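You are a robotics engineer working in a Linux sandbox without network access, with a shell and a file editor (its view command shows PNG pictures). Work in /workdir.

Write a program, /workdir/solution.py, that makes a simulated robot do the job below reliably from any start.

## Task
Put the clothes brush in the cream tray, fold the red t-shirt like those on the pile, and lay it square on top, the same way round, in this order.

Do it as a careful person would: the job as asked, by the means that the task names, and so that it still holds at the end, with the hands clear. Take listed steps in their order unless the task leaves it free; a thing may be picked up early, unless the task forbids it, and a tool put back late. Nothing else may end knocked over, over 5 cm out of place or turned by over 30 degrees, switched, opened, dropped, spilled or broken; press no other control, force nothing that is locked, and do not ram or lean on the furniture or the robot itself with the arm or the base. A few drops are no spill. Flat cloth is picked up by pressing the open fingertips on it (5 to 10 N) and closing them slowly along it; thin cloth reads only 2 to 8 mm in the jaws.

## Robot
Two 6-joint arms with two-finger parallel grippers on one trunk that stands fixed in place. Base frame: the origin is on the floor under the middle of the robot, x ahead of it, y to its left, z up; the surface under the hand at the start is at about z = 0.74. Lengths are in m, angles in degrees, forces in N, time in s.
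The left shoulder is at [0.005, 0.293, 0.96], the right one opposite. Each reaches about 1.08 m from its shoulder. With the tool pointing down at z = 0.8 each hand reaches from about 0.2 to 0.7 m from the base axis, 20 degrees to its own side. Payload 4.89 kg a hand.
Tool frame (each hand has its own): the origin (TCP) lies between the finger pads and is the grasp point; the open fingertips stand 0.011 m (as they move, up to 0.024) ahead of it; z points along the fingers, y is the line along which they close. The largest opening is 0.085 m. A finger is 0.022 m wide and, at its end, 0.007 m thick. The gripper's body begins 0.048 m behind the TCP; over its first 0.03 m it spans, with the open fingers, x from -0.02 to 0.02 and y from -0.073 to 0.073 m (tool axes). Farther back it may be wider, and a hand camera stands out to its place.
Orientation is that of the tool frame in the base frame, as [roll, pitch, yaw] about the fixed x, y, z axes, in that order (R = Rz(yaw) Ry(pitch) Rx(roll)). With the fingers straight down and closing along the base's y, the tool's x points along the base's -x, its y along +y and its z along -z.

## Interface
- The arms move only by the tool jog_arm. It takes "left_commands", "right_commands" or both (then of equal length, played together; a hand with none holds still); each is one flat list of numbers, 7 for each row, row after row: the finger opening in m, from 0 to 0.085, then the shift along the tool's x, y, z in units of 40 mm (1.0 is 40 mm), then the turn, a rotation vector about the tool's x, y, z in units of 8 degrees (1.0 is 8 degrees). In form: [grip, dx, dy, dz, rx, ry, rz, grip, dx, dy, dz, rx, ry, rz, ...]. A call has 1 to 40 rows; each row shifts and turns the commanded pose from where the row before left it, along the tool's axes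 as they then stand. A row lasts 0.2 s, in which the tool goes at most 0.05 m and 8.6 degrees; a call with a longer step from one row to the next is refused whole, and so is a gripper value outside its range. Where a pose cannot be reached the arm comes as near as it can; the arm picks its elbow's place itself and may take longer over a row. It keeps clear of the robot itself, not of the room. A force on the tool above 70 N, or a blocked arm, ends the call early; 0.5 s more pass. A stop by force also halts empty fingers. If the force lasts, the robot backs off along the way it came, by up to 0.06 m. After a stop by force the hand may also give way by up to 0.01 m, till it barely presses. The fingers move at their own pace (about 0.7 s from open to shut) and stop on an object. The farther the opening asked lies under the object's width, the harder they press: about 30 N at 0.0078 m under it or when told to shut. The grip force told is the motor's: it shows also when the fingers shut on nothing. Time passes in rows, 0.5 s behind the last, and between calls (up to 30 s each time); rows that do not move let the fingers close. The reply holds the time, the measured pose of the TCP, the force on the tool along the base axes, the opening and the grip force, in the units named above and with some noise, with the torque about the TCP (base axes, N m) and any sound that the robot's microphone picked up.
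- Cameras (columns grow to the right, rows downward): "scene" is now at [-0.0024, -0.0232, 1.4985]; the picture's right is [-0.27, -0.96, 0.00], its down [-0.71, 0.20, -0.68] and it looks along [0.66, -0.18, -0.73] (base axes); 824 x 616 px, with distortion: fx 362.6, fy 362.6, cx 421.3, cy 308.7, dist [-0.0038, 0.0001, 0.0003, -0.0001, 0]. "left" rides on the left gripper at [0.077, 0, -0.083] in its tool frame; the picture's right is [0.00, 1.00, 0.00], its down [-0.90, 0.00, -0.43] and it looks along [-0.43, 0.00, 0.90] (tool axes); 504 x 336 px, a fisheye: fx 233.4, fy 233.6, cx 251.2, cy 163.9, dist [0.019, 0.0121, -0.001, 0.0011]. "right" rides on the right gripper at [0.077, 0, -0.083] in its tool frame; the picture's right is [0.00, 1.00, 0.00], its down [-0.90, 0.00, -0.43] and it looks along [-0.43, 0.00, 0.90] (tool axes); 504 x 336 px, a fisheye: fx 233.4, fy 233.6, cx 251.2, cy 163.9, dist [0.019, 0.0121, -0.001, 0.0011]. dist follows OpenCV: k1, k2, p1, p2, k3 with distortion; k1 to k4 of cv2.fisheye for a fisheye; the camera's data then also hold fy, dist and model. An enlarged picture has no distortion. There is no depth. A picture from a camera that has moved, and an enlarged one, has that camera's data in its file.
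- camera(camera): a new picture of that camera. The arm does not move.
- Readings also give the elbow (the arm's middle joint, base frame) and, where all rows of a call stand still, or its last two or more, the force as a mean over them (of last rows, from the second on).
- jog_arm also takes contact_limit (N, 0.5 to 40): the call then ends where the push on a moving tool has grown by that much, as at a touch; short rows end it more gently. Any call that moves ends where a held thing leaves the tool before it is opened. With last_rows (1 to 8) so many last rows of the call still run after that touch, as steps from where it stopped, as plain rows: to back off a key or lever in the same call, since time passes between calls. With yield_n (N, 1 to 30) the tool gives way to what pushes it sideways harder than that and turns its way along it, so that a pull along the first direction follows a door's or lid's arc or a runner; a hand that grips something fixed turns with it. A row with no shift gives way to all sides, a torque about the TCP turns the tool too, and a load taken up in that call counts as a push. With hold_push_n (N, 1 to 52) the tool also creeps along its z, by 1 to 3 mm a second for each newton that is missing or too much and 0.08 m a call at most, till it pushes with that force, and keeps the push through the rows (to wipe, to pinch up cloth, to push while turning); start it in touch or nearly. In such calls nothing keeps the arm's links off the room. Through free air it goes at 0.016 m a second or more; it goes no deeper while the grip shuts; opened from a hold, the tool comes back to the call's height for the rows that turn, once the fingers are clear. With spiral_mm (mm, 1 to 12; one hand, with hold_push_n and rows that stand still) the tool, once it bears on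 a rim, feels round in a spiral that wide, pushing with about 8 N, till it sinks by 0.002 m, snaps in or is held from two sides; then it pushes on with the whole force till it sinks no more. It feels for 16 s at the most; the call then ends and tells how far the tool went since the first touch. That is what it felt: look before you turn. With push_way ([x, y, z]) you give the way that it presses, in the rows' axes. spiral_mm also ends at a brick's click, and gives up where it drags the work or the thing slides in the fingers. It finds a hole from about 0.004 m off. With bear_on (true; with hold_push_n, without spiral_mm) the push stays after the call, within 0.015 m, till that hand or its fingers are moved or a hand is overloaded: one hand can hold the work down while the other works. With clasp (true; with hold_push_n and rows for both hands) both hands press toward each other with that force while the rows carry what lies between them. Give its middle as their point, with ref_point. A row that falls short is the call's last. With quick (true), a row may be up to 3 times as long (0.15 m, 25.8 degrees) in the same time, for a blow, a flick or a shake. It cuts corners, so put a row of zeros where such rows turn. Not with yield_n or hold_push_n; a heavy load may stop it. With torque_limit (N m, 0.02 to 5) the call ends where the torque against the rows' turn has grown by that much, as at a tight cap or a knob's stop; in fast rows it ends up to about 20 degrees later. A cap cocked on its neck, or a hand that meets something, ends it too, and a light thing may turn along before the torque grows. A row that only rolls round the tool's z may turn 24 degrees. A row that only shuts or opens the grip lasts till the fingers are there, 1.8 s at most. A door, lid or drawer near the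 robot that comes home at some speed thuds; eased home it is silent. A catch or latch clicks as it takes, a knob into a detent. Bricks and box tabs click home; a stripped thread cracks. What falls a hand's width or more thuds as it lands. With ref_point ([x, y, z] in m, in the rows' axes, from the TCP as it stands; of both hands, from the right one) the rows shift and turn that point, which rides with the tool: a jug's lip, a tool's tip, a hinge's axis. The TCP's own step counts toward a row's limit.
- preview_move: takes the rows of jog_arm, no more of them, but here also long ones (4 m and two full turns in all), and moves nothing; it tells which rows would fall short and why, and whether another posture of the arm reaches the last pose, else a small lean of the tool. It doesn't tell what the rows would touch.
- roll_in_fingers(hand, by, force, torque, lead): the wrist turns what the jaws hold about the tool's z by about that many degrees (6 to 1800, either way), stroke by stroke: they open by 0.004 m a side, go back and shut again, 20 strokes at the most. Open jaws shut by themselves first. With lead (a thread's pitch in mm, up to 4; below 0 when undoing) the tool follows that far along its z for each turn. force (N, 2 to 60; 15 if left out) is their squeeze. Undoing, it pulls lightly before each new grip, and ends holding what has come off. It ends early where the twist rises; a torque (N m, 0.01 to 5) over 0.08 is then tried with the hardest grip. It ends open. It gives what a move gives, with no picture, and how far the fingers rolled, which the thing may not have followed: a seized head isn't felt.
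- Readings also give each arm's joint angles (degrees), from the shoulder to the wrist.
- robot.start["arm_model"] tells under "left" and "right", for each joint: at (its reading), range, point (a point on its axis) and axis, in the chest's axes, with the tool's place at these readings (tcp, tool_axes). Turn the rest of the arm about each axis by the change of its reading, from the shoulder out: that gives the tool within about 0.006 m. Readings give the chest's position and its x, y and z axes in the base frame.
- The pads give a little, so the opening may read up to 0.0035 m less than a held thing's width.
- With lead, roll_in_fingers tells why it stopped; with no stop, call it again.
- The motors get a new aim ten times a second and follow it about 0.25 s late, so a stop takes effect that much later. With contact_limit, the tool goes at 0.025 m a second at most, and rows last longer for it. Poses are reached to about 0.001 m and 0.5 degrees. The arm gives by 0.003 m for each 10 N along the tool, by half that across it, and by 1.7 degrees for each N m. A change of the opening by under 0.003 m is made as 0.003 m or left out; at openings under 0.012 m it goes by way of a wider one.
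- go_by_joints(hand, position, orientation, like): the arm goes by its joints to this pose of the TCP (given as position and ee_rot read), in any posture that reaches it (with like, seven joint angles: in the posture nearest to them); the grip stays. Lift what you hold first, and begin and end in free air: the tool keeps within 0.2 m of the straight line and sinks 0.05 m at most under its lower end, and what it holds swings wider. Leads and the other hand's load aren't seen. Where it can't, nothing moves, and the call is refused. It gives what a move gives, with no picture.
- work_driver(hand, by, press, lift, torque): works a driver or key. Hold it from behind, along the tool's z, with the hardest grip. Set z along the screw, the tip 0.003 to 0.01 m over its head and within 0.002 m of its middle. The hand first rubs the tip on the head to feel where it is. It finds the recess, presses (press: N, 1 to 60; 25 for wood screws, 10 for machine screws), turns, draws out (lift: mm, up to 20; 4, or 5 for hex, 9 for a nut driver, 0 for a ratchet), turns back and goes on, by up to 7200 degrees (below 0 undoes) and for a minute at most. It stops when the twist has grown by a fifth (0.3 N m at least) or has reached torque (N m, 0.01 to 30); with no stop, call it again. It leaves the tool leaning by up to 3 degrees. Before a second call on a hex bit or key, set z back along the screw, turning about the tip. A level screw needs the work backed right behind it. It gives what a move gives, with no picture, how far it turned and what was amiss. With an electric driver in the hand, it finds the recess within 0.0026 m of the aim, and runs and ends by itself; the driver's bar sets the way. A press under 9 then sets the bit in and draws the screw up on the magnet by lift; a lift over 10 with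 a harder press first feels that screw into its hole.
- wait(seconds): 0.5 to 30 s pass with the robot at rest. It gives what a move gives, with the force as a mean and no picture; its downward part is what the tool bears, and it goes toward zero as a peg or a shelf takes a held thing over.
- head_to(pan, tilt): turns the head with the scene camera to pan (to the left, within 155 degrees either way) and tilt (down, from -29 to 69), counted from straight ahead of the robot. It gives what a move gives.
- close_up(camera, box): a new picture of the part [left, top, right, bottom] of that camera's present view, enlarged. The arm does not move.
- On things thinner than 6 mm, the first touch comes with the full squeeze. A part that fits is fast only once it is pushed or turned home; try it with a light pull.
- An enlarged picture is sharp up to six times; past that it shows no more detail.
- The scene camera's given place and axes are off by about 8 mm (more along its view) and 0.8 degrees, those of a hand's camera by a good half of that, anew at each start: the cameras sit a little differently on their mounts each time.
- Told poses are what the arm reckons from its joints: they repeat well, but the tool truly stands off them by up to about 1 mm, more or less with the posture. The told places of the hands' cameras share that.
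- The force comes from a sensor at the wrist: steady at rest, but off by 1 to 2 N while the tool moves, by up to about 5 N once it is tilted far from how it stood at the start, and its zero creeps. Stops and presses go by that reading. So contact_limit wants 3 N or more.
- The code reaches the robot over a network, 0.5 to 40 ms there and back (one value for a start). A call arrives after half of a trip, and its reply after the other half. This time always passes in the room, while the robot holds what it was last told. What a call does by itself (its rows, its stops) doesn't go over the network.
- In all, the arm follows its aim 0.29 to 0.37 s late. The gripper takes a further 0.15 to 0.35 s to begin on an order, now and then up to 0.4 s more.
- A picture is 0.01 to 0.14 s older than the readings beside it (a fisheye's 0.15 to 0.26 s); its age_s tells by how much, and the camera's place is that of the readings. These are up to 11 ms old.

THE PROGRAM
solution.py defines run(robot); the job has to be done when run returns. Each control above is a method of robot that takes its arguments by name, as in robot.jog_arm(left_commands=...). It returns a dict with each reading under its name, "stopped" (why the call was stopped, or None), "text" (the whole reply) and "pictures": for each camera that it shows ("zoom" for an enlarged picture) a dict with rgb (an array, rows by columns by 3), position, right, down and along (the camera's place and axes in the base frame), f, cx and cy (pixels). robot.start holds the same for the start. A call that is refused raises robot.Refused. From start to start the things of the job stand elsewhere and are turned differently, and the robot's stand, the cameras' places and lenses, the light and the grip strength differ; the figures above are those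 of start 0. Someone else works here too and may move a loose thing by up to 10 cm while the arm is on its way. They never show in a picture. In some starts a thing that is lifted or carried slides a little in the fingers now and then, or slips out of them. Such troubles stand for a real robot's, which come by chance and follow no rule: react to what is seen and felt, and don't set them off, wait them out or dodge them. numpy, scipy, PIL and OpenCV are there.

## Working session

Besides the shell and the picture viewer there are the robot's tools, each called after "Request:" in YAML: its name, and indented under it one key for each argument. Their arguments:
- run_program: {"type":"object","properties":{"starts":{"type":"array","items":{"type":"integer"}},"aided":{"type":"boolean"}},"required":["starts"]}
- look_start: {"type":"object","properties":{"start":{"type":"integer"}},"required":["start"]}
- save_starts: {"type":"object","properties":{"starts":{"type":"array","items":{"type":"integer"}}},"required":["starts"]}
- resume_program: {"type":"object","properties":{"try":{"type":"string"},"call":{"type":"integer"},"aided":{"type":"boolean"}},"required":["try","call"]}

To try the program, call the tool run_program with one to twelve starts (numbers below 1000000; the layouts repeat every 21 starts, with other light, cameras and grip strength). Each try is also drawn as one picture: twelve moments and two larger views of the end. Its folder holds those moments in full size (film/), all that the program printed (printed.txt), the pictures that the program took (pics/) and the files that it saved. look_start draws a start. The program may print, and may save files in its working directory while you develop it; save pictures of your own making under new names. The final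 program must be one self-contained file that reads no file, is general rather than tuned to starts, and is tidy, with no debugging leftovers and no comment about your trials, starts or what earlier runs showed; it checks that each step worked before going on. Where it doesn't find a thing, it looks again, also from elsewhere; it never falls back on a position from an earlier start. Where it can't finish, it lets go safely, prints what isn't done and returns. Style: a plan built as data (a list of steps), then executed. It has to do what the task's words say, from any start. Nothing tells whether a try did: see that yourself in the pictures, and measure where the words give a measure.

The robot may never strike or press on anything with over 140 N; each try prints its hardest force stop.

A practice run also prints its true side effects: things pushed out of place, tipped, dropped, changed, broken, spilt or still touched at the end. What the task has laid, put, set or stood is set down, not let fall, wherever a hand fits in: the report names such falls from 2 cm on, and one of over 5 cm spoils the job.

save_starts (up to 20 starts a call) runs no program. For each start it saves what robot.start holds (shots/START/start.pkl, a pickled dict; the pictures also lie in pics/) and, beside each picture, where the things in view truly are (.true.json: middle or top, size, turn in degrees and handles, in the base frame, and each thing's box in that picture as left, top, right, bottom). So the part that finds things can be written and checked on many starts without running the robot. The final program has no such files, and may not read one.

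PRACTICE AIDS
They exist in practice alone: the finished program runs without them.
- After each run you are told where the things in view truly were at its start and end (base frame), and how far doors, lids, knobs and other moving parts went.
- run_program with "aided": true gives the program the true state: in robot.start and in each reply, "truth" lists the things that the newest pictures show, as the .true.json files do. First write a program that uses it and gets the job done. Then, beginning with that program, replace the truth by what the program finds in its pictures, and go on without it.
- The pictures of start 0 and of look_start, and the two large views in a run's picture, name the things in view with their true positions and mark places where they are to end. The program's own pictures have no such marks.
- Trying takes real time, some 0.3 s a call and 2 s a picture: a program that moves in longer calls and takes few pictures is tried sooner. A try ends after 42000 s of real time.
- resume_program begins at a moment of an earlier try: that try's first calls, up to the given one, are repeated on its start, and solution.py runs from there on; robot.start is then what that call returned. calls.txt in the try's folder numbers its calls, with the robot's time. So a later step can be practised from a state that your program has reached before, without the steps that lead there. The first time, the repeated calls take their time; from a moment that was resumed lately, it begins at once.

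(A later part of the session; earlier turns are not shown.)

View /tmp/m.png

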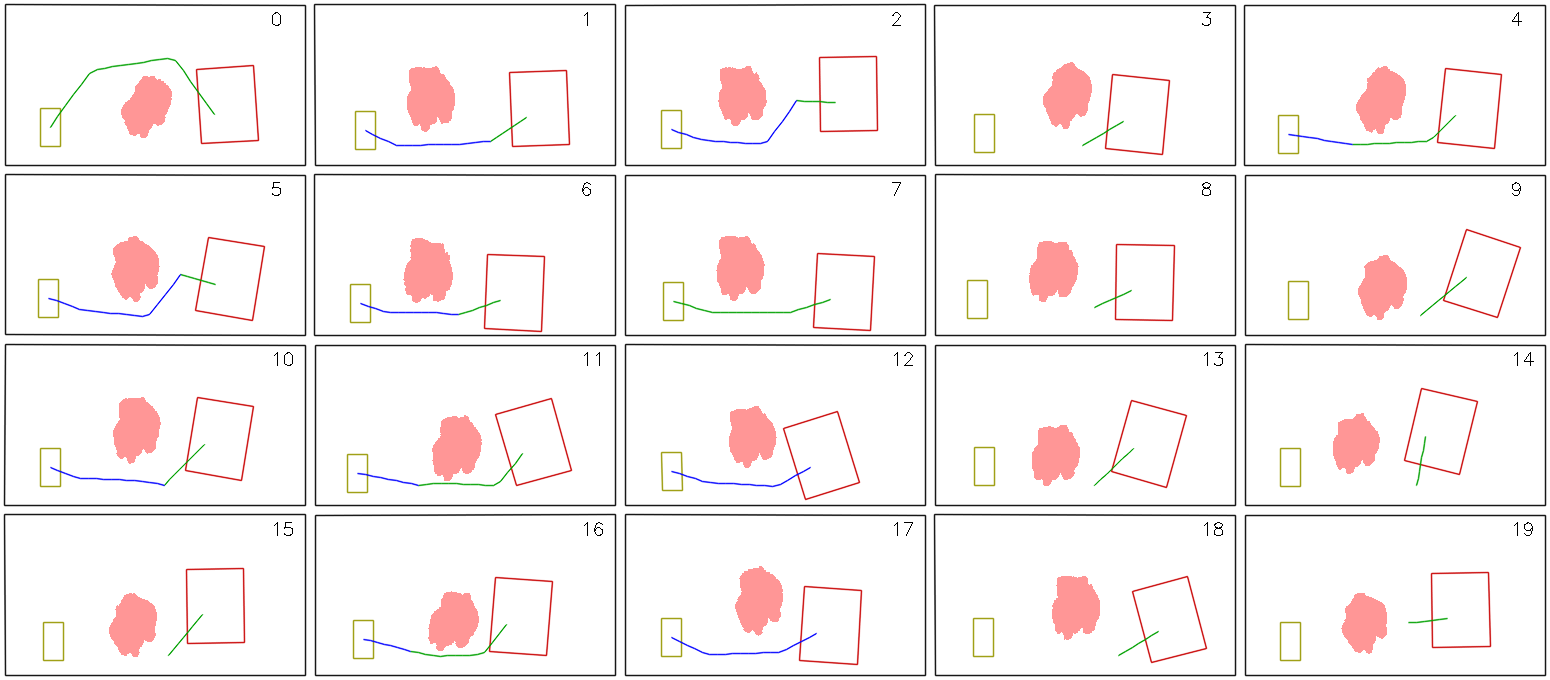

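```bash
cd /workdir && wc -l src/*.py && cat src/s0_base.py
```

```text
  382 src/s0_base.py
  119 src/s1_cloth.py
  182 src/s2_camera.py
  144 src/s3_find.py
  109 src/s4_shirt.py
  324 src/s5_job.py
  288 src/s6_fold.py
   58 src/s7_plan.py
 1606 total
"""Put the clothes brush in the tray, fold the red t-shirt and lay it square on the pile.

Lengths are in metres and angles in degrees; places are in the robot's base frame.
"""
from collections import Counter
from functools import cached_property
from itertools import cycle
from typing import Callable, NamedTuple

import cv2
import numpy as np
from scipy import ndimage
from scipy.optimize import least_squares
from scipy.spatial.transform import Rotation
from scipy.stats import siegelslopes

HANDS = ("left", "right")
OTHER = {"left": "right", "right": "left"}
SIDE = {"left": 1.0, "right": -1.0}
ARM_BASE = {h: np.array([0.06, 0.42 * SIDE[h], 0.96]) for h in HANDS}
TRUNK_RADIUS = 0.17
TABLE_Z = 0.74
UP = np.array([0.0, 0.0, 1.0])

# Sizes: length, width, height.
TABLE = (0.8, 1.5)
TRAY = (0.19, 0.10, 0.022)
BRUSH = (0.13, 0.042, 0.03)
PILE = (0.372, 0.286, 0.039)

# The flat t-shirt as (from the hem, to the side): hem corner, armpit, cuff ends, shoulder, collar tip, back of the neck.
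HALF_SHIRT = np.array([(0, 0.243), (0.43, 0.243), (0.415, 0.285), (0.543, 0.366), (0.648, 0.205), (0.693, 0.075), (0.675, 0)])
SHIRT = np.vstack([HALF_SHIRT, HALF_SHIRT[-2::-1] * [1, -1]])
SLEEVE_SPOTS = np.array([(0.595, 0.25), (0.595, -0.25)])

# The lettering on the chest: its middle from the pile's middle, and the angle of its main axis.
PRINT_ON_PILE = -0.035
PRINT_SLANT = 2.7


class Setback(Exception):
    """A step did not work out; the message says what was seen or felt."""


# ---------------------------------------------------------------- plane geometry

def unit(angle):
    a = np.radians(angle)
    return np.stack([np.cos(a), np.sin(a)], -1)


def angle_of(v):
    v = np.asarray(v)
    return np.degrees(np.arctan2(v[..., 1], v[..., 0]))


def wrap(angle, period=360.0):
    return (angle + period / 2) % period - period / 2


def norm(v):
    return np.linalg.norm(v, axis=-1)


def above(xy, height):
    """The points at this height over the table."""
    xy = np.asarray(xy, float)[..., :2]
    return np.concatenate([xy, (TABLE_Z + height + 0 * xy[..., 0])[..., None]], -1)


def subdivided(corners, step):
    """Points along the sides of a polygon."""
    sides = zip(corners, np.roll(corners, -1, 0))
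    return np.vstack([np.linspace(a, b, 1 + int(norm(b - a) / step), endpoint=False) for a, b in sides])


class Frame(NamedTuple):
    """A place and a heading on the table; its own coordinates are (ahead, left)."""
    origin: np.ndarray
    yaw: float

    @property
    def ahead(self):
        return unit(self.yaw)

    @property
    def left(self):
        return unit(self.yaw + 90)

    def world(self, local):
        return self.origin + np.asarray(local, float) @ np.stack([self.ahead, self.left])

    def local(self, points):
        return (np.asarray(points, float)[..., :2] - self.origin) @ np.stack([self.ahead, self.left], 1)

    def at(self, ahead, left, height=0.0):
        return above(self.world([ahead, left]), height)

    def moved(self, ahead, left, turn=0.0):
        return Frame(self.world([ahead, left]), self.yaw + turn)

    def box(self, size, margin=0.0):
        return self.world((np.asarray(size[:2]) / 2 + margin) * [[1, 1], [1, -1], [-1, -1], [-1, 1]])

    def beyond(self, points, size):
        """How far the points lie outside a box of this size; below zero inside it."""
        excess = abs(self.local(points)) - np.asarray(size[:2]) / 2
        return norm(np.maximum(excess, 0)) + np.minimum(excess.max(-1), 0)


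# ---------------------------------------------------------------- the arms

class Pose(NamedTuple):
    """A hand's aim. What is None stays as it is.

    yaw is the heading of the slit between the fingers, tilt the level vector
    (in degrees) by which the fingertips lean out of the vertical.
    """
    pos: np.ndarray = None
    yaw: float = None
    tilt: np.ndarray = None
    grip: float = None

    def after(self, before):
        return Pose(*(b if a is None else np.asarray(a, float) for a, b in zip(self, before)))

    def towards(self, goal, share):
        return Pose(*(a + share * (b - a) for a, b in zip(self[:3], goal[:3])), goal.grip)

    def shifted(self, by):
        return self._replace(pos=self.pos + by)

    def raised_to(self, height):
        return self.shifted(max(TABLE_Z + height - self.pos[2], 0.002) * UP)

    @property
    def rotation(self):
        return tool_rotation(self.yaw, self.tilt)

    @property
    def along(self):
        return self.rotation.apply(UP)


UPRIGHT = np.zeros(2)
LINKS = [(0.062, 7), (0.066, 3), (0.048, 9), (0.048, 4), (0.048, 3), (0.045, 5), (0.027, 4), (0.018, 3), (0.022, 2)]
BALL_RADII = np.concatenate([np.full(count, radius) for radius, count in LINKS])
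FINGER_BALLS = slice(-9, -2)
TILTS = np.array([(a, b) for a in range(-80, 81, 8) for b in range(-80, 81, 8) if np.hypot(a, b) <= 80], float)


def tool_rotation(yaw, tilt):
    tilt = np.radians(tilt)
    lean = np.stack([tilt[..., 1], -tilt[..., 0], 0 * tilt[..., 0]], -1)
    turn = np.radians(yaw)[..., None] * UP
    return Rotation.from_rotvec(lean) * Rotation.from_rotvec(turn) * Rotation.from_rotvec([0, np.pi, 0])


def finger_reach(opening):
    """How far the fingertips stand ahead of the TCP."""
    return np.interp(opening, [0, 0.015, 0.03, 0.045, 0.06, 0.085], [0.0236, 0.0239, 0.0234, 0.0213, 0.0185, 0.0106])


def bearing(hand, point):
    return angle_of(np.asarray(point)[..., :2] - ARM_BASE[hand][:2])


def arm_posture(hand, pos, yaw, tilt):
    """For each yaw and tilt: a cost of the strain on the joints, and the middles of balls that cover the arm."""
    x, y, z = np.moveaxis(tool_rotation(yaw, tilt).as_matrix(), 2, 0)
    base = ARM_BASE[hand] + 0 * z
    wrist3 = pos - 0.242 * z
    radius = np.maximum(norm((wrist3 - base)[:, :2]), 0.14)
    heading = bearing(hand, wrist3) + SIDE[hand] * np.degrees(np.arcsin(0.134 / radius))
    out = np.pad(unit(heading), ((0, 0), (0, 1)))
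    aside = SIDE[hand] * np.cross(UP, out)
    link = SIDE[hand] * np.cross(z, aside)
    bend = norm(link)
    link /= np.maximum(bend, 1e-6)[:, None]
    wrist2 = wrist3 - 0.1 * link
    wrist1 = wrist2 + 0.134 * aside
    span = norm(wrist1 - base)
    lift = np.arctan2((wrist1 - base)[:, 2], ((wrist1 - base) * out).sum(1))
    lift += np.arccos(np.clip((span ** 2 + 0.425 ** 2 - 0.392 ** 2) / (2 * 0.425 * span), -1, 1))
    elbow = base + 0.425 * (np.cos(lift)[:, None] * out + np.sin(lift)[:, None] * UP)
    roll = np.degrees(np.arccos(np.clip(-(x * link).sum(1), -1, 1)))
    excess = [(span - 0.76, 600), (span - 0.805, 5e4), (0.33 - span, 600), (0.22 - span, 5e4), (0.25 - radius, 5e3),
              (0.5 - bend, 2e3), (roll - 160, 50), (abs(yaw - heading) - 160, 50)]
    strain = sum(weight * np.maximum(e, 0) for e, weight in excess)
    ends = [(base - 0.138 * aside, elbow - 0.138 * aside), (elbow - 0.15 * aside, elbow + 0.01 * aside), (elbow, wrist1),
            (wrist1 + 0.01 * aside, wrist2), (wrist2 - 0.025 * link, wrist3), (wrist3 - 0.025 * z, pos - 0.09 * z),
            (pos - 0.06 * z - 0.04 * y, pos - 0.06 * z + 0.04 * y), (pos - 0.03 * z, pos + 0.008 * z),
            (pos - 0.095 * z + 0.04 * x, pos - 0.092 * z + 0.082 * x)]
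    balls = np.concatenate([np.linspace(a, b, count, axis=1) for (a, b), (_, count) in zip(ends, LINKS)], 1)
    return strain, balls


def balls_at(hand, pose):
    return arm_posture(hand, pose.pos, np.array([pose.yaw]), np.array([pose.tilt]))[1][0]


def arm_gaps(postures, other):
    """The clearance between each of many postures of one arm and one posture of the other."""
    squared = (postures ** 2).sum(2)[..., None] + (other ** 2).sum(1) - 2 * postures @ other.T
    return (np.sqrt(np.maximum(squared, 0)) - BALL_RADII[:, None] - BALL_RADII).min((1, 2))


class Options(NamedTuple):
    """Poses that a hand could take, and what each of them costs."""
    pos: np.ndarray
    yaw: np.ndarray
    tilt: np.ndarray
    cost: np.ndarray


def options_near(pose):
    """Poses turned and leant about the fingertips."""
    turns = np.repeat([0.0, -15, 15, -35, 35, -60, 60], len(TILTS))
    leans = np.tile(TILTS, (7, 1))
    cost = 1.5 * abs(turns) + 0.5 * norm(leans) + 0.4 * abs(leans @ unit(pose.yaw))
    turned = Pose(None, pose.yaw + turns, pose.tilt + leans)
    return Options(pose.pos + finger_reach(0) * (pose.along - turned.along), turned.yaw, turned.tilt, cost)


def resting_options(hand, now):
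    """Upright poses high over the table and beside the robot."""
    turn, radius, height = (a.ravel() for a in np.meshgrid(np.arange(-30.0, 101, 10), np.arange(0.36, 0.85, 0.08), [0.28, 0.4]))
    pos = above(ARM_BASE[hand][:2] + radius[:, None] * unit(SIDE[hand] * turn), height)
    return Options(pos, SIDE[hand] * turn, np.zeros((len(pos), 2)), 20 * norm(pos - now.pos))


class Arms:
    """Moves both hands along straight legs; the tools lean as far as reach and clearance ask."""

    def __init__(self, robot):
        self.robot = robot
        self.reply = robot.start
        self.walls, self.things = [], {}
        self.holding = set()
        self.aim = {}
        for hand in HANDS:
            shut = self.reply[hand + "_grasp_force"] > 5
            self.aim[hand] = self.measured(hand, 0.0 if shut else float(np.clip(self.opening(hand), 0, 0.085)))

    def opening(self, hand):
        return self.reply[hand + "_opening"]

    def force(self, hand):
        return np.array(self.reply[hand + "_wrist_force"], float)

    def measured(self, hand, grip=None):
        pos = np.array(self.reply[hand + "_position"], float)
        rotation = Rotation.from_euler("xyz", self.reply[hand + "_ee_rot"], degrees=True)
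        z = rotation.apply(UP)
        tilt = np.degrees(np.arctan2(norm(z[:2]), -z[2])) * unit(angle_of(z))
        twist = (tool_rotation(0.0, tilt).inv() * rotation).as_rotvec(degrees=True)[2]
        return Pose(pos, bearing(hand, pos) + wrap(-twist - bearing(hand, pos)), tilt, grip)

    def room_cost(self, balls):
        """Grows as an arm comes near the table top, a thing on it, a wall or the robot's trunk."""
        floor = balls[..., 2] - BALL_RADII - TABLE_Z
        for size, frame in self.things.items():
            floor -= max(size[2], 0.035) * (frame.beyond(balls, size) < BALL_RADII + 0.01)
        floor[:, FINGER_BALLS] = 1.0
        cost = 4e3 * np.maximum(0.012 - floor.min(1), 0)
        for distance in [(balls[..., :2] - point) @ inward for point, inward in self.walls] + [norm(balls[..., :2]) - TRUNK_RADIUS]:
            gap = (distance - BALL_RADII).min(1)
            cost += 3e3 * np.maximum(0.03 - gap, 0) + 2e5 * np.maximum(-gap, 0)
        return cost

    def choose(self, options, poses):
        """The cheapest of each hand's options. A hand without options stands at its pose, or gives way if it is empty."""
        balls = {h: balls_at(h, poses[h]) for h in HANDS if h not in options}
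        short, best = {}, {}
        for hand, o in options.items():
            strain, postures = arm_posture(hand, o.pos, o.yaw, o.tilt)
            cost = o.cost + strain + self.room_cost(postures)
            order = np.argsort(cost)[:500]
            short[hand] = (order, cost[order], postures[order])
            best[hand], balls[hand] = order[0], postures[order[0]]
        if len(self.holding | set(options)) == 2 and arm_gaps(balls["left"][None], balls["right"])[0] < 0.035:
            for weight in (300, 1000, 5000):
                for hand, (order, cost, postures) in short.items():
                    k = np.argmin(cost + weight * np.maximum(0.035 - arm_gaps(postures, balls[OTHER[hand]]), 0))
                    best[hand], balls[hand] = order[k], postures[k]
        return {h: Pose(o.pos[best[h]], o.yaw[best[h]], o.tilt[best[h]], poses[h].grip) for h, o in options.items()}

    def is_easy(self, poses, hands, most):
        balls = {}
        for hand, pose in poses.items():
            strain, balls[hand] = arm_posture(hand, pose.pos, np.array([pose.yaw]), np.array([pose.tilt]))
            if hand in hands and (strain + self.room_cost(balls[hand]))[0] > most:
                return False
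        return len(self.holding | set(hands)) < 2 or arm_gaps(balls["left"], balls["right"][0])[0] > 0.025

    def eased(self, poses, hands, most):
        if self.is_easy(poses, hands, most):
            return poses
        return {**poses, **self.choose({h: options_near(poses[h]) for h in hands}, poses)}

    def trace(self, legs, step):
        """The poses of both hands, row by row.

        A leg maps hands to poses. It may also give its own "step" (the way in
        one row), and "exact" if the tools are not to lean otherwise than told.
        """
        now, rows = dict(self.aim), []
        for leg in legs:
            hands = [h for h in HANDS if h in leg]
            goal = {h: leg.get(h, Pose()).after(now[h]) for h in HANDS}
            stations = [goal]
            if not leg.get("exact"):
                goal = self.eased(goal, hands, 5)
                count = int(max(max(norm(goal[h].pos - now[h].pos) / 0.07, abs(goal[h].yaw - now[h].yaw) / 25) for h in hands)) + 1
                between = ({h: now[h].towards(goal[h], k / count) for h in HANDS} for k in range(1, count))
                between = [(poses, self.eased(poses, hands, 60)) for poses in between]
                stations = [eased for poses, eased in between if eased is not poses] + [goal]
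            for station in stations:
                count = max(max(norm(station[h].pos - now[h].pos) / leg.get("step", step),
                                (abs(station[h].yaw - now[h].yaw) ** 1.5 + norm(station[h].tilt - now[h].tilt) ** 1.5) ** (2 / 3) / 8.2)
                            for h in hands)
                count = max(1, int(np.ceil(count - 1e-6)))
                rows += [{h: now[h].towards(station[h], k / count) for h in HANDS} for k in range(1, count + 1)]
                now = station
        return rows

    def give_way(self, hand, rows):
        """Take this empty hand aside if the other arm needs its room for these rows."""
        way = np.vstack([balls_at(OTHER[hand], row[OTHER[hand]]) for row in [self.aim] + rows[::-2]])

        def gaps(postures):
            return np.min([arm_gaps(postures, balls) for balls in way.reshape(-1, len(BALL_RADII), 3)], 0)

        if gaps(balls_at(hand, self.aim[hand])[None])[0] < 0.03:
            rest = resting_options(hand, self.aim[hand])
            crowding = 3e3 * np.maximum(0.12 - gaps(arm_posture(hand, *rest[:3])[1]), 0)
            legs = [{hand: self.aim[hand].raised_to(0.2)}, self.choose({hand: rest._replace(cost=rest.cost + crowding)}, self.aim)]
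            self.play([hand], self.trace(legs, 0.049))

    def commands(self, rows):
        """The rows as steps of jog_arm; one that turns a tool too far is halved."""
        now, pending, steps = self.aim, list(rows), []
        while pending:
            row = pending[0]
            turns = {h: (now[h].rotation.inv() * row[h].rotation).as_rotvec(degrees=True) for h in HANDS}
            if max(norm(t) for t in turns.values()) > 8.5:
                pending.insert(0, {h: now[h].towards(row[h], 0.5) for h in HANDS})
                continue
            shifts = {h: now[h].rotation.inv().apply(row[h].pos - now[h].pos) for h in HANDS}
            steps.append((row, {h: [float(v) for v in (row[h].grip, *shifts[h] / 0.04, *turns[h] / 8)] for h in HANDS}))
            now = pending.pop(0)
        return steps

    def move(self, *legs, step=0.049, pressing=False, **limits):
        """Go along the legs and tell whether the hands got there. A pressing hand is meant to lag behind its aim."""
        hands = [h for h in HANDS if any(h in leg for leg in legs)]
        rows = self.trace(legs, step)
        for idle in set(HANDS) - set(hands) - self.holding:
            self.give_way(idle, rows)
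            rows = [{**row, idle: self.aim[idle]} for row in rows]
        return self.play(hands, rows, pressing, **limits)

    def play(self, hands, rows, pressing=False, **limits):
        steps = self.commands(rows)
        for first in range(0, len(steps), 40):
            part = steps[first:first + 40]
            self.reply = self.robot.jog_arm(**{h + "_commands": [v for _, c in part for v in c[h]] for h in hands}, **limits)
            self.aim = dict(part[-1][0])
            reached = {h: self.measured(h, self.aim[h].grip) for h in hands}
            cut_short = bool(self.reply["stopped"]) or "out of reach" in self.reply["text"] or any(
                norm(p.pos - self.aim[h].pos) > 0.02 or (p.rotation.inv() * self.aim[h].rotation).magnitude() > 0.07
                for h, p in reached.items())
            if cut_short or not pressing:
                self.aim.update(reached)
            if cut_short:
                return False
        return True

    def go(self, *legs, **options):
        """A move that has to get through."""
        if not self.move(*legs, **options):
            raise Setback(f"a move was cut short ({self.reply['stopped'] or 'out of reach'})")
```

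```bash
cd /workdir && cat src/s5_job.py
```

```text
# ---------------------------------------------------------------- what the steps share

class Job:
    """The robot, and what it has seen of the table and the things on it."""

    def __init__(self, robot):
        self.arms = Arms(robot)
        self.eyes = Eyes(robot, self.arms)
        self.table = self.tray = self.pile = self.pile_home = None
        self.pile_top = PILE[2]
        self.grip_places = cycle([0.0, 0.03, -0.03])
        # What was last measured on the shirt.
        self.shirt = self.sleeves = self.half_widths = self.length = self.left_outline = None
        self.face_down = False

    def views(self, near):
        """Pictures for a search: round a place, of the whole table, of each part of it, and from the hands."""
        if near is not None:
            yield self.eyes.clear_view(above(Frame(near, self.table.yaw).box((0.55, 0.55)), 0.02)), near
        for ahead, left, size in ((-0.1, 0, (0.6, 1.3)), (0, 0.4, (0.8, 0.7)), (0, -0.4, (0.8, 0.7)), (0, 0, (0.8, 0.7))):
            yield self.eyes.clear_view(above(self.table.moved(ahead, left).box(size), 0.02)), None
        for hand in HANDS:
            self.arms.move({hand: Pose(self.table.at(-0.05, 0.25 * SIDE[hand], 0.4), self.table.yaw, UPRIGHT, 0.085)})
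            yield self.eyes.from_hand(hand), None

    def seek(self, name, finder, near=None, **details):
        for picture, place in self.views(near):
            found = finder(picture, self.table, place, **details)
            if found is not None:
                return found
        raise Setback(f"the {name} is nowhere to be seen")

    def see_pile(self):
        self.pile = self.arms.things[PILE] = self.seek("pile", find_pile, self.pile and self.pile.origin, top=self.pile_top)

    def see_tray(self, others=()):
        self.tray = self.arms.things[TRAY] = self.seek("tray", find_tray, self.tray and self.tray.origin, others=others)

    def see_table(self, picture):
        table = self.table = find_table(picture)
        self.arms.walls = [(table.world([TABLE[0] / 2 - 0.01, 0]), -table.ahead), (table.world([0, -TABLE[1] / 2 - 0.03]), table.left)]

    def shirt_in(self, picture, middle, half=0.6):
        return Silhouette(picture, middle, picture.cover([block(self.pile, PILE, 0.018)]), half=half, table=self.table)

    def see_shirt(self):
        """The shirt's silhouette, wherever it lies beside the pile."""
        def finder(picture, table, near):
            shirt = self.shirt_in(picture, table.origin, 0.85)
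            return shirt if shirt.area > 0.015 else None

        return self.seek("red t-shirt", finder)

    def view_shirt(self, frame, size, hands=HANDS):
        """A clear picture of this part of the table, and the shirt's silhouette in it."""
        picture = self.eyes.clear_view(above(frame.box(size), 0.0), hands)
        return picture, self.shirt_in(picture, frame.origin, max(size) * 0.7)

    def pinch(self, spots, **details):
        if min(self.tray.beyond(xy, TRAY) for xy, _ in spots.values()) < 0.035:
            raise Setback("the cloth lies too near the tray to be pinched")
        pinch(self.arms, spots, **details)

    def room_at(self, xy, shirt):
        """The distance from each place to the nearest thing or edge of the table."""
        return np.min([-shirt.depth(xy), self.pile.beyond(xy, PILE), self.tray.beyond(xy, TRAY), -self.table.beyond(xy, TABLE)], 0)

    def places(self, cell):
        ahead, left = np.meshgrid(*(np.arange(-size / 2, size / 2, cell) for size in TABLE))
        return self.table.world(np.stack([ahead.ravel(), left.ravel()], 1))

    def best_site(self, outline, stops, heading, turn, later_pile=None):
        """The frame in which a cloth of this outline lies clear, and each (hand, ahead, left, height) is in reach."""
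        xy, outline, best = self.places(0.015), subdivided(np.asarray(outline, float), 0.04), (np.inf, None)
        patch = Patch(self.table.origin, 1.6, 0.005)
        costs = (3000 * np.maximum(0.03 - self.tray.moved(0, 0.5).beyond(patch.xy, (TRAY[0], TRAY[1] + 1)), 0),
                 1500 * np.maximum(0.03 - self.pile.moved(0, -0.5).beyond(patch.xy, (PILE[0], PILE[1] + 1)), 0),
                 100 * np.maximum(PILE[1] / 2 - (later_pile or self.pile).local(patch.xy)[..., 1], 0),
                 1500 * np.maximum(0.03 + self.table.beyond(patch.xy, TABLE), 0))
        for yaw in heading + np.arange(-turn, turn + 1, 5):
            turned = Frame(np.zeros(2), yaw)
            cells = tuple(((xy[:, None] + turned.world(outline) - patch.corner) / patch.cell).round().astype(int).T)
            cost = 0.3 * abs(yaw - heading) + sum(c[cells].max(0) for c in costs)
            for hand, ahead, left, height in stops:
                place = xy + turned.world([ahead, left])
                reach = norm(above(place, height) - ARM_BASE[hand])
                cost += 60 * np.maximum(reach - 0.8, 0) + 1500 * np.maximum(reach - 1.01, 0) + 1e4 * np.maximum(reach - 1.05, 0)
                cost += 300 * np.maximum(0.52 - norm(place), 0) + 600 * np.maximum(0.36 - norm(place - ARM_BASE[hand][:2]), 0)
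            if cost.min() < best[0]:
                best = (cost.min(), Frame(xy[np.argmin(cost)], yaw))
        print("   site %.0f" % best[0], best[1])  # DEV
        return best[1]


# ---------------------------------------------------------------- looking round

def showing_options(job, hand, shirt, distance, used):
    """Poses that show a fingertip to the scene camera against the bare table, about so far from the robot."""
    eye, backdrop = job.eyes.wide.position, job.places(0.05)
    backdrop = above(backdrop[job.room_at(backdrop, shirt) > 0.09], 0.0)
    low, high = (backdrop + (eye - backdrop) * height / (eye[2] - TABLE_Z) for height in (0.08, 0.2))
    pos = np.vstack([low[job.room_at(low[:, :2], shirt) > 0.09], high])
    sight = angle_of(pos - eye)
    steepness = np.degrees(np.arctan2(eye[2] - pos[:, 2], norm((pos - eye)[:, :2])))
    tilt = -np.clip(steepness - 35, 0, 30)[:, None] * unit(sight)
    yaw = bearing(hand, pos) + wrap(sight + 90 - bearing(hand, pos), 180)
    postures = arm_posture(hand, pos, yaw, tilt)[1]
    hidden = [share_hidden(eye, p[None] - 0.02 * UP, balls[None], slice(-14))[0] for p, balls in zip(pos, postures)]
    cost = 150 * abs(norm(pos[:, :2]) - distance) + abs(sight - job.table.yaw - SIDE[hand] * 25) + 300 * np.array(hidden)
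    return Options(pos, yaw, tilt, cost + 200 * (pos[:, 2] - TABLE_Z) + sum(300 * np.maximum(0.25 - norm(pos - p), 0) for p in used))


def fit_mount(sightings):
    """The camera's turn and shift that best explain where the fingertips showed; a sighting at odds with the rest is left out."""
    def misfit(mount):
        seen = [(Picture(data, mount).pixels(end) - pixel) / data["f"] / 0.0015 for data, end, pixel in sightings]
        return np.concatenate([*seen, mount / [0.012, 0.012, 0.012, 0.008, 0.008, 0.012]])

    fit = least_squares(misfit, np.zeros(6))
    if fit.cost < 12:
        return fit.cost, fit.x, sightings
    fewer = (fit_mount(sightings[:k] + sightings[k + 1:]) for k in range(len(sightings)))
    return min(fewer, key=lambda result: result[0] - 12 * len(result[2]))


def calibrate(job, shirt):
    """Find how the scene camera sits on its mount, by looking at the fingertips in several places."""
    arms, eyes, sightings = job.arms, job.eyes, []
    for distance in (0.5, 0.95, 0.7, 0.85):
        used = [end for _, end, _ in sightings]
        poses = arms.choose({h: showing_options(job, h, shirt, distance, used) for h in HANDS}, {h: Pose(grip=0.0) for h in HANDS})
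        high = {h: pose.raised_to(0.24) for h, pose in poses.items()}
        arms.move(high, poses)
        for hand in HANDS:
            pose = arms.measured(hand)
            picture = eyes.close_up(pose.pos + 0.09 * np.vstack([np.eye(3), -np.eye(3)]) - 0.03 * UP)
            end, pixel = find_fingertip(picture, pose)
            if pixel is not None:
                sightings.append((picture.data, end, pixel))
        arms.move(high)
        _, mount, sightings = fit_mount(sightings)
        if len(sightings) >= 4:
            break
    eyes.mount = mount
    print("mount", eyes.mount.round(4).tolist(), len(sightings), "%.1f" % _)  # DEV


def look_round(job):
    eyes = job.eyes
    first = eyes.wide
    job.see_table(first)
    eyes.turn_to(job.table.at(-0.05, 0.05, 0.1))
    job.see_tray()
    job.see_pile()
    calibrate(job, job.see_shirt())
    job.see_table(Picture(first.data, eyes.mount, first.arm_balls))
    job.see_tray()
    job.see_pile()


# ---------------------------------------------------------------- the brush

def brush_in(job, picture, near):
    """The brush's frame and the height of its top: on the pile, else in the tray or on the table."""
    for top in (PILE[2] + BRUSH[2], BRUSH[2]):
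        brush = find_brush(picture, job.table, top, near)
        if brush is not None and (top == BRUSH[2] or job.pile.beyond(brush.origin, PILE) < 0):
            return brush, top + 0.004 * (job.tray.beyond(brush.origin, TRAY) < 0)
    return None


def carrying_poses(arms, hand, source, target):
    """The cheapest way to hold the brush at both (frame, top): its cost, and the two poses."""
    flip, turn, lean = (a.ravel() for a in np.meshgrid([-180.0, 0, 180], [-180.0, 0, 180], np.arange(-40.0, 41, 5)))
    first = source[0].yaw + flip
    second = first + wrap(target[0].yaw - first, 180) + turn
    cost, poses = 0.5 * abs(lean) + 0.2 * abs(second - first) + 0.05 * abs(first - bearing(hand, source[0].origin)), []
    for (frame, top), yaw in ((source, first), (target, second)):
        poses.append(Pose(above(frame.origin, top - 0.002), yaw, lean[:, None] * unit(yaw)))
        cost = cost + arm_posture(hand, poses[-1].pos + 0.04 * UP, *poses[-1][1:3])[0] + arms.room_cost(arm_posture(hand, *poses[-1][:3])[1])
    k = np.argmin(cost)
    return cost[k], [Pose(p.pos, p.yaw[k], p.tilt[k]) for p in poses]


def lies_on_shirt(job, brush, shirt):
    """Whether the fingers would meet loose cloth beside the brush."""
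    return shirt.depth(brush.world([(0, 0.035), (0, -0.035)])).max() > -0.012 and job.pile.beyond(brush.origin, PILE) > 0


def way_round(job, hand, start, goal, shirt):
    """Places from the start to the goal that keep off the shirt and the table's edges, as far as the hand reaches."""
    shares, offsets = np.linspace(0, 1, 2 + int(norm(goal - start) / 0.04)), np.arange(-0.3, 0.31, 0.03)
    bulges = np.array([np.interp(shares, [0, 0.25, 0.75, 1], [0, a, b, 0]) for a in offsets for b in offsets])
    ways = start + shares[:, None] * (goal - start) + bulges[..., None] * job.table.ahead
    cost = 0.02 * abs(bulges) + np.clip(shirt.depth(ways) + 0.09, 0, 0.09) + 3 * np.maximum(job.table.beyond(ways, TABLE) + 0.1, 0)
    return ways[np.argmin((cost + 5 * np.maximum(norm(ways - ARM_BASE[hand][:2]) - 0.9, 0)).sum(1))]


def grip_brush(job, hand, source, target, shirt):
    """Look at the brush from close by, and shut the fingers on it."""
    arms, eyes, (brush, top) = job.arms, job.eyes, source
    on_shirt = lies_on_shirt(job, brush, shirt)
    take = carrying_poses(arms, hand, source, target)[1][0]
    view = take.shifted(-(0.2 if on_shirt else 0.09) * take.along / -take.along[2])._replace(grip=0.08)
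    arms.go({hand: view.raised_to(0.24)}, {hand: view})
    picture = eyes.from_hand(hand)
    seen = find_brush(picture, job.table, top, brush.origin)
    if seen is None:
        return
    if on_shirt:
        eyes_at = np.array([eyes.wide.position, picture.position])
        rays = above([brush.origin, seen.origin], top) - eyes_at
        point = eyes_at[1] + rays[1] * np.linalg.lstsq(rays.T * [1, -1], eyes_at[1] - eyes_at[0], rcond=None)[0][1]
        # A high grip, at another place each time, leaves the cloth behind.
        seen, top = Frame(point[:2], seen.yaw).moved(next(job.grip_places), 0), float(np.clip(point[2] - TABLE_Z, top, 0.18)) + 0.009
    take = carrying_poses(arms, hand, (seen, top), target)[1][0]._replace(grip=0.06 if on_shirt else 0.08)
    if abs(job.tray.beyond(seen.world([(0, s) for s in np.linspace(-0.05, 0.05, 21)]), TRAY)).min() < 0.008:
        take = take.raised_to(TRAY[2] + 0.002 + finger_reach(BRUSH[1]))
    print("grip", hand, seen, "top %.3f" % top, take.pos, on_shirt)  # DEV
    arms.go({hand: take.shifted(0.04 * UP)})
    if not arms.move({hand: take, "exact": True}, contact_limit=10):
        arms.move({hand: arms.aim[hand].shifted(0.004 * UP), "exact": True})
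    arms.move({hand: Pose(grip=0.02), "exact": True})


def carry_brush(job, hand, source, target, shirt):
    """Take the brush from one (frame, top) to the other. Gives up, with an empty hand, if it loses it."""
    arms, eyes, in_tray = job.arms, job.eyes, target[0] is job.tray
    grip_brush(job, hand, source, target, shirt)
    take = arms.aim[hand]
    turns = wrap(target[0].yaw - take.yaw, 180) + np.array([-180.0, 0, 180])
    options = Options(above(np.tile(target[0].origin, (3, 1)), target[1]), take.yaw + turns,
                      norm(take.tilt) * unit(angle_of(take.tilt) + turns), 0.2 * abs(turns))
    put = arms.choose({hand: options}, arms.aim)[hand]

    def holding():
        return 0.025 < arms.opening(hand) < 0.06

    def travel(goal):
        start = arms.aim[hand]
        xy = way_round(job, hand, start.pos[:2], goal.pos[:2], shirt)
        way = [start.towards(goal, share) for share in np.linspace(0, 1, len(xy))]
        heights = np.max([np.interp(-shirt.depth(xy), [-0.03, 0.08], [0.22, 0.077]), np.interp(job.pile.beyond(xy, PILE), [0.07, 0.12], [0.1, 0.077])], 0)
        return arms.move(*({hand: pose._replace(pos=above(p, z))} for pose, p, z in zip(way, xy, heights))) and holding()

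    arrived = holding() and travel(put)
    for _ in range(3):
        if not (arrived and in_tray and tray_has_moved(eyes.close_up(block(job.tray, TRAY, 0.14)), job.table, job.tray, arms.aim[hand])):
            break
        arrived = travel(put.shifted(np.append(0.22 * SIDE[hand] * job.table.left, 0)))
        job.tray = find_tray(eyes.close_up(block(job.tray, TRAY, 0.14)), job.table, job.tray.origin) or job.tray
        turn = wrap(job.tray.yaw - put.yaw, 180)
        put = Pose(above(job.tray.origin, target[1]), put.yaw + turn, norm(put.tilt) * unit(angle_of(put.tilt) + turn))
        arrived = arrived and travel(put)
    if arrived:
        arms.move({hand: put.shifted(0.03 * UP), "exact": True}, step=0.025)
    if holding():
        arms.move({hand: Pose(above(arms.aim[hand].pos, 0.02)), "exact": True}, step=0.005, contact_limit=3)
    print("brush", hand, arms.opening(hand), arms.aim[hand], str(arms.reply["stopped"])[:60])  # DEV
    arms.move({hand: Pose(grip=0.056), "exact": True}, {hand: Pose(arms.aim[hand].pos + 0.06 * UP), "exact": True})


def stow_brush(job):
    """Bring the brush to the tray; by way of the bare table if it lies on the shirt or neither hand reaches both."""
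    near = job.pile.origin
    for _ in range(9):
        brush, top = job.seek("brush", lambda picture, table, place: brush_in(job, picture, place), near)
        job.see_tray([block(brush, BRUSH, 0.003)])
        if job.tray.beyond(brush.box(BRUSH), TRAY).max() < -0.002:
            return
        shirt = job.see_shirt()
        source, target = (brush, top), (job.tray, BRUSH[2] + 0.004)
        costs = {h: carrying_poses(job.arms, h, source, target)[0] for h in HANDS}
        if min(costs.values()) > 80 or lies_on_shirt(job, brush, shirt):
            xy = job.places(0.02)
            reach = np.max([norm(xy - ARM_BASE[h][:2]) for h in HANDS], 0)
            spot = xy[np.argmin(np.maximum(reach, 0.8) + 0.05 * norm(xy - brush.origin) + 5 * np.maximum(0.1 - job.room_at(xy, shirt), 0))]
            target = (Frame(spot, angle_of(spot * [1, 0.5])), BRUSH[2])
            costs = {h: carrying_poses(job.arms, h, source, target)[0] for h in HANDS}
        carry_brush(job, min(costs, key=costs.get), source, target, shirt)
        near = target[0].origin
    raise Setback("the brush does not come to lie in the tray")


def check_brush(job):
    brush = find_brush(job.eyes.clear_view(block(job.tray, TRAY, 0.14)), job.table, BRUSH[2], job.tray.origin)
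    if brush is not None and job.tray.beyond(brush.origin, TRAY) > 0:
        stow_brush(job)


# ---------------------------------------------------------------- the pile

def slide_pile(job, place, tolerance):
    """Push the pile sideways with the open fingers till it stands at this place."""
    arms = job.arms
    for _ in range(4):
        job.see_pile()
        pile = job.pile
        drift, way = pile.local(place.origin)
        if abs(way) < tolerance:
            return
        push, goal = np.sign(way) * pile.left, pile.moved(np.clip(drift, -0.3 * abs(way), 0.3 * abs(way)), way)
        course = (goal.origin - pile.origin) / abs(way)
        start, end = pile.origin - course * (PILE[1] / 2 + 0.04), goal.origin - course * PILE[1] / 2
        yaw, lean, cant = (a.ravel() for a in np.meshgrid(pile.yaw + np.array([-90.0, 90]), np.arange(0.0, 41, 5), np.arange(-12.0, 33, 4)))
        opening = np.minimum(0.07, 0.025 / np.sin(np.radians(abs(cant) + 1e-6)))
        tilt = lean[:, None] * push + cant[:, None] * pile.ahead
        poses, cost = [touching(Pose(None, yaw, tilt), xy, 0.005, opening) for xy in (start, end)], {}
        del arms.things[PILE]
        for hand in HANDS:
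            postures = [arm_posture(hand, *pose[:3]) for pose in poses]
            cost[hand] = abs(lean - 30) + 3 * abs(cant) + 0.05 * abs(yaw - arms.aim[hand].yaw) + sum(s + arms.room_cost(b) for s, b in postures)
        hand = min(cost, key=lambda h: cost[h].min())
        k = np.argmin(cost[hand])
        start, end = (Pose(pose.pos[k], yaw[k], tilt[k], opening[k]) for pose in poses)
        print("push", hand, "%.3f %.3f" % (way, drift), cant[k], lean[k], "cost %.0f" % cost[hand][k])  # DEV
        arms.move({hand: start.raised_to(0.2)}, {hand: start.shifted(0.04 * UP)}, {hand: start, "exact": True, "step": 0.02},
                  {hand: end, "exact": True, "step": 0.02})
        clear = arms.aim[hand].shifted(np.append(-0.025 * push, 0.004))
        arms.move({hand: clear, "exact": True}, {hand: clear.raised_to(0.2)})
        job.pile = goal
    raise Setback("the pile does not slide to its place")
```

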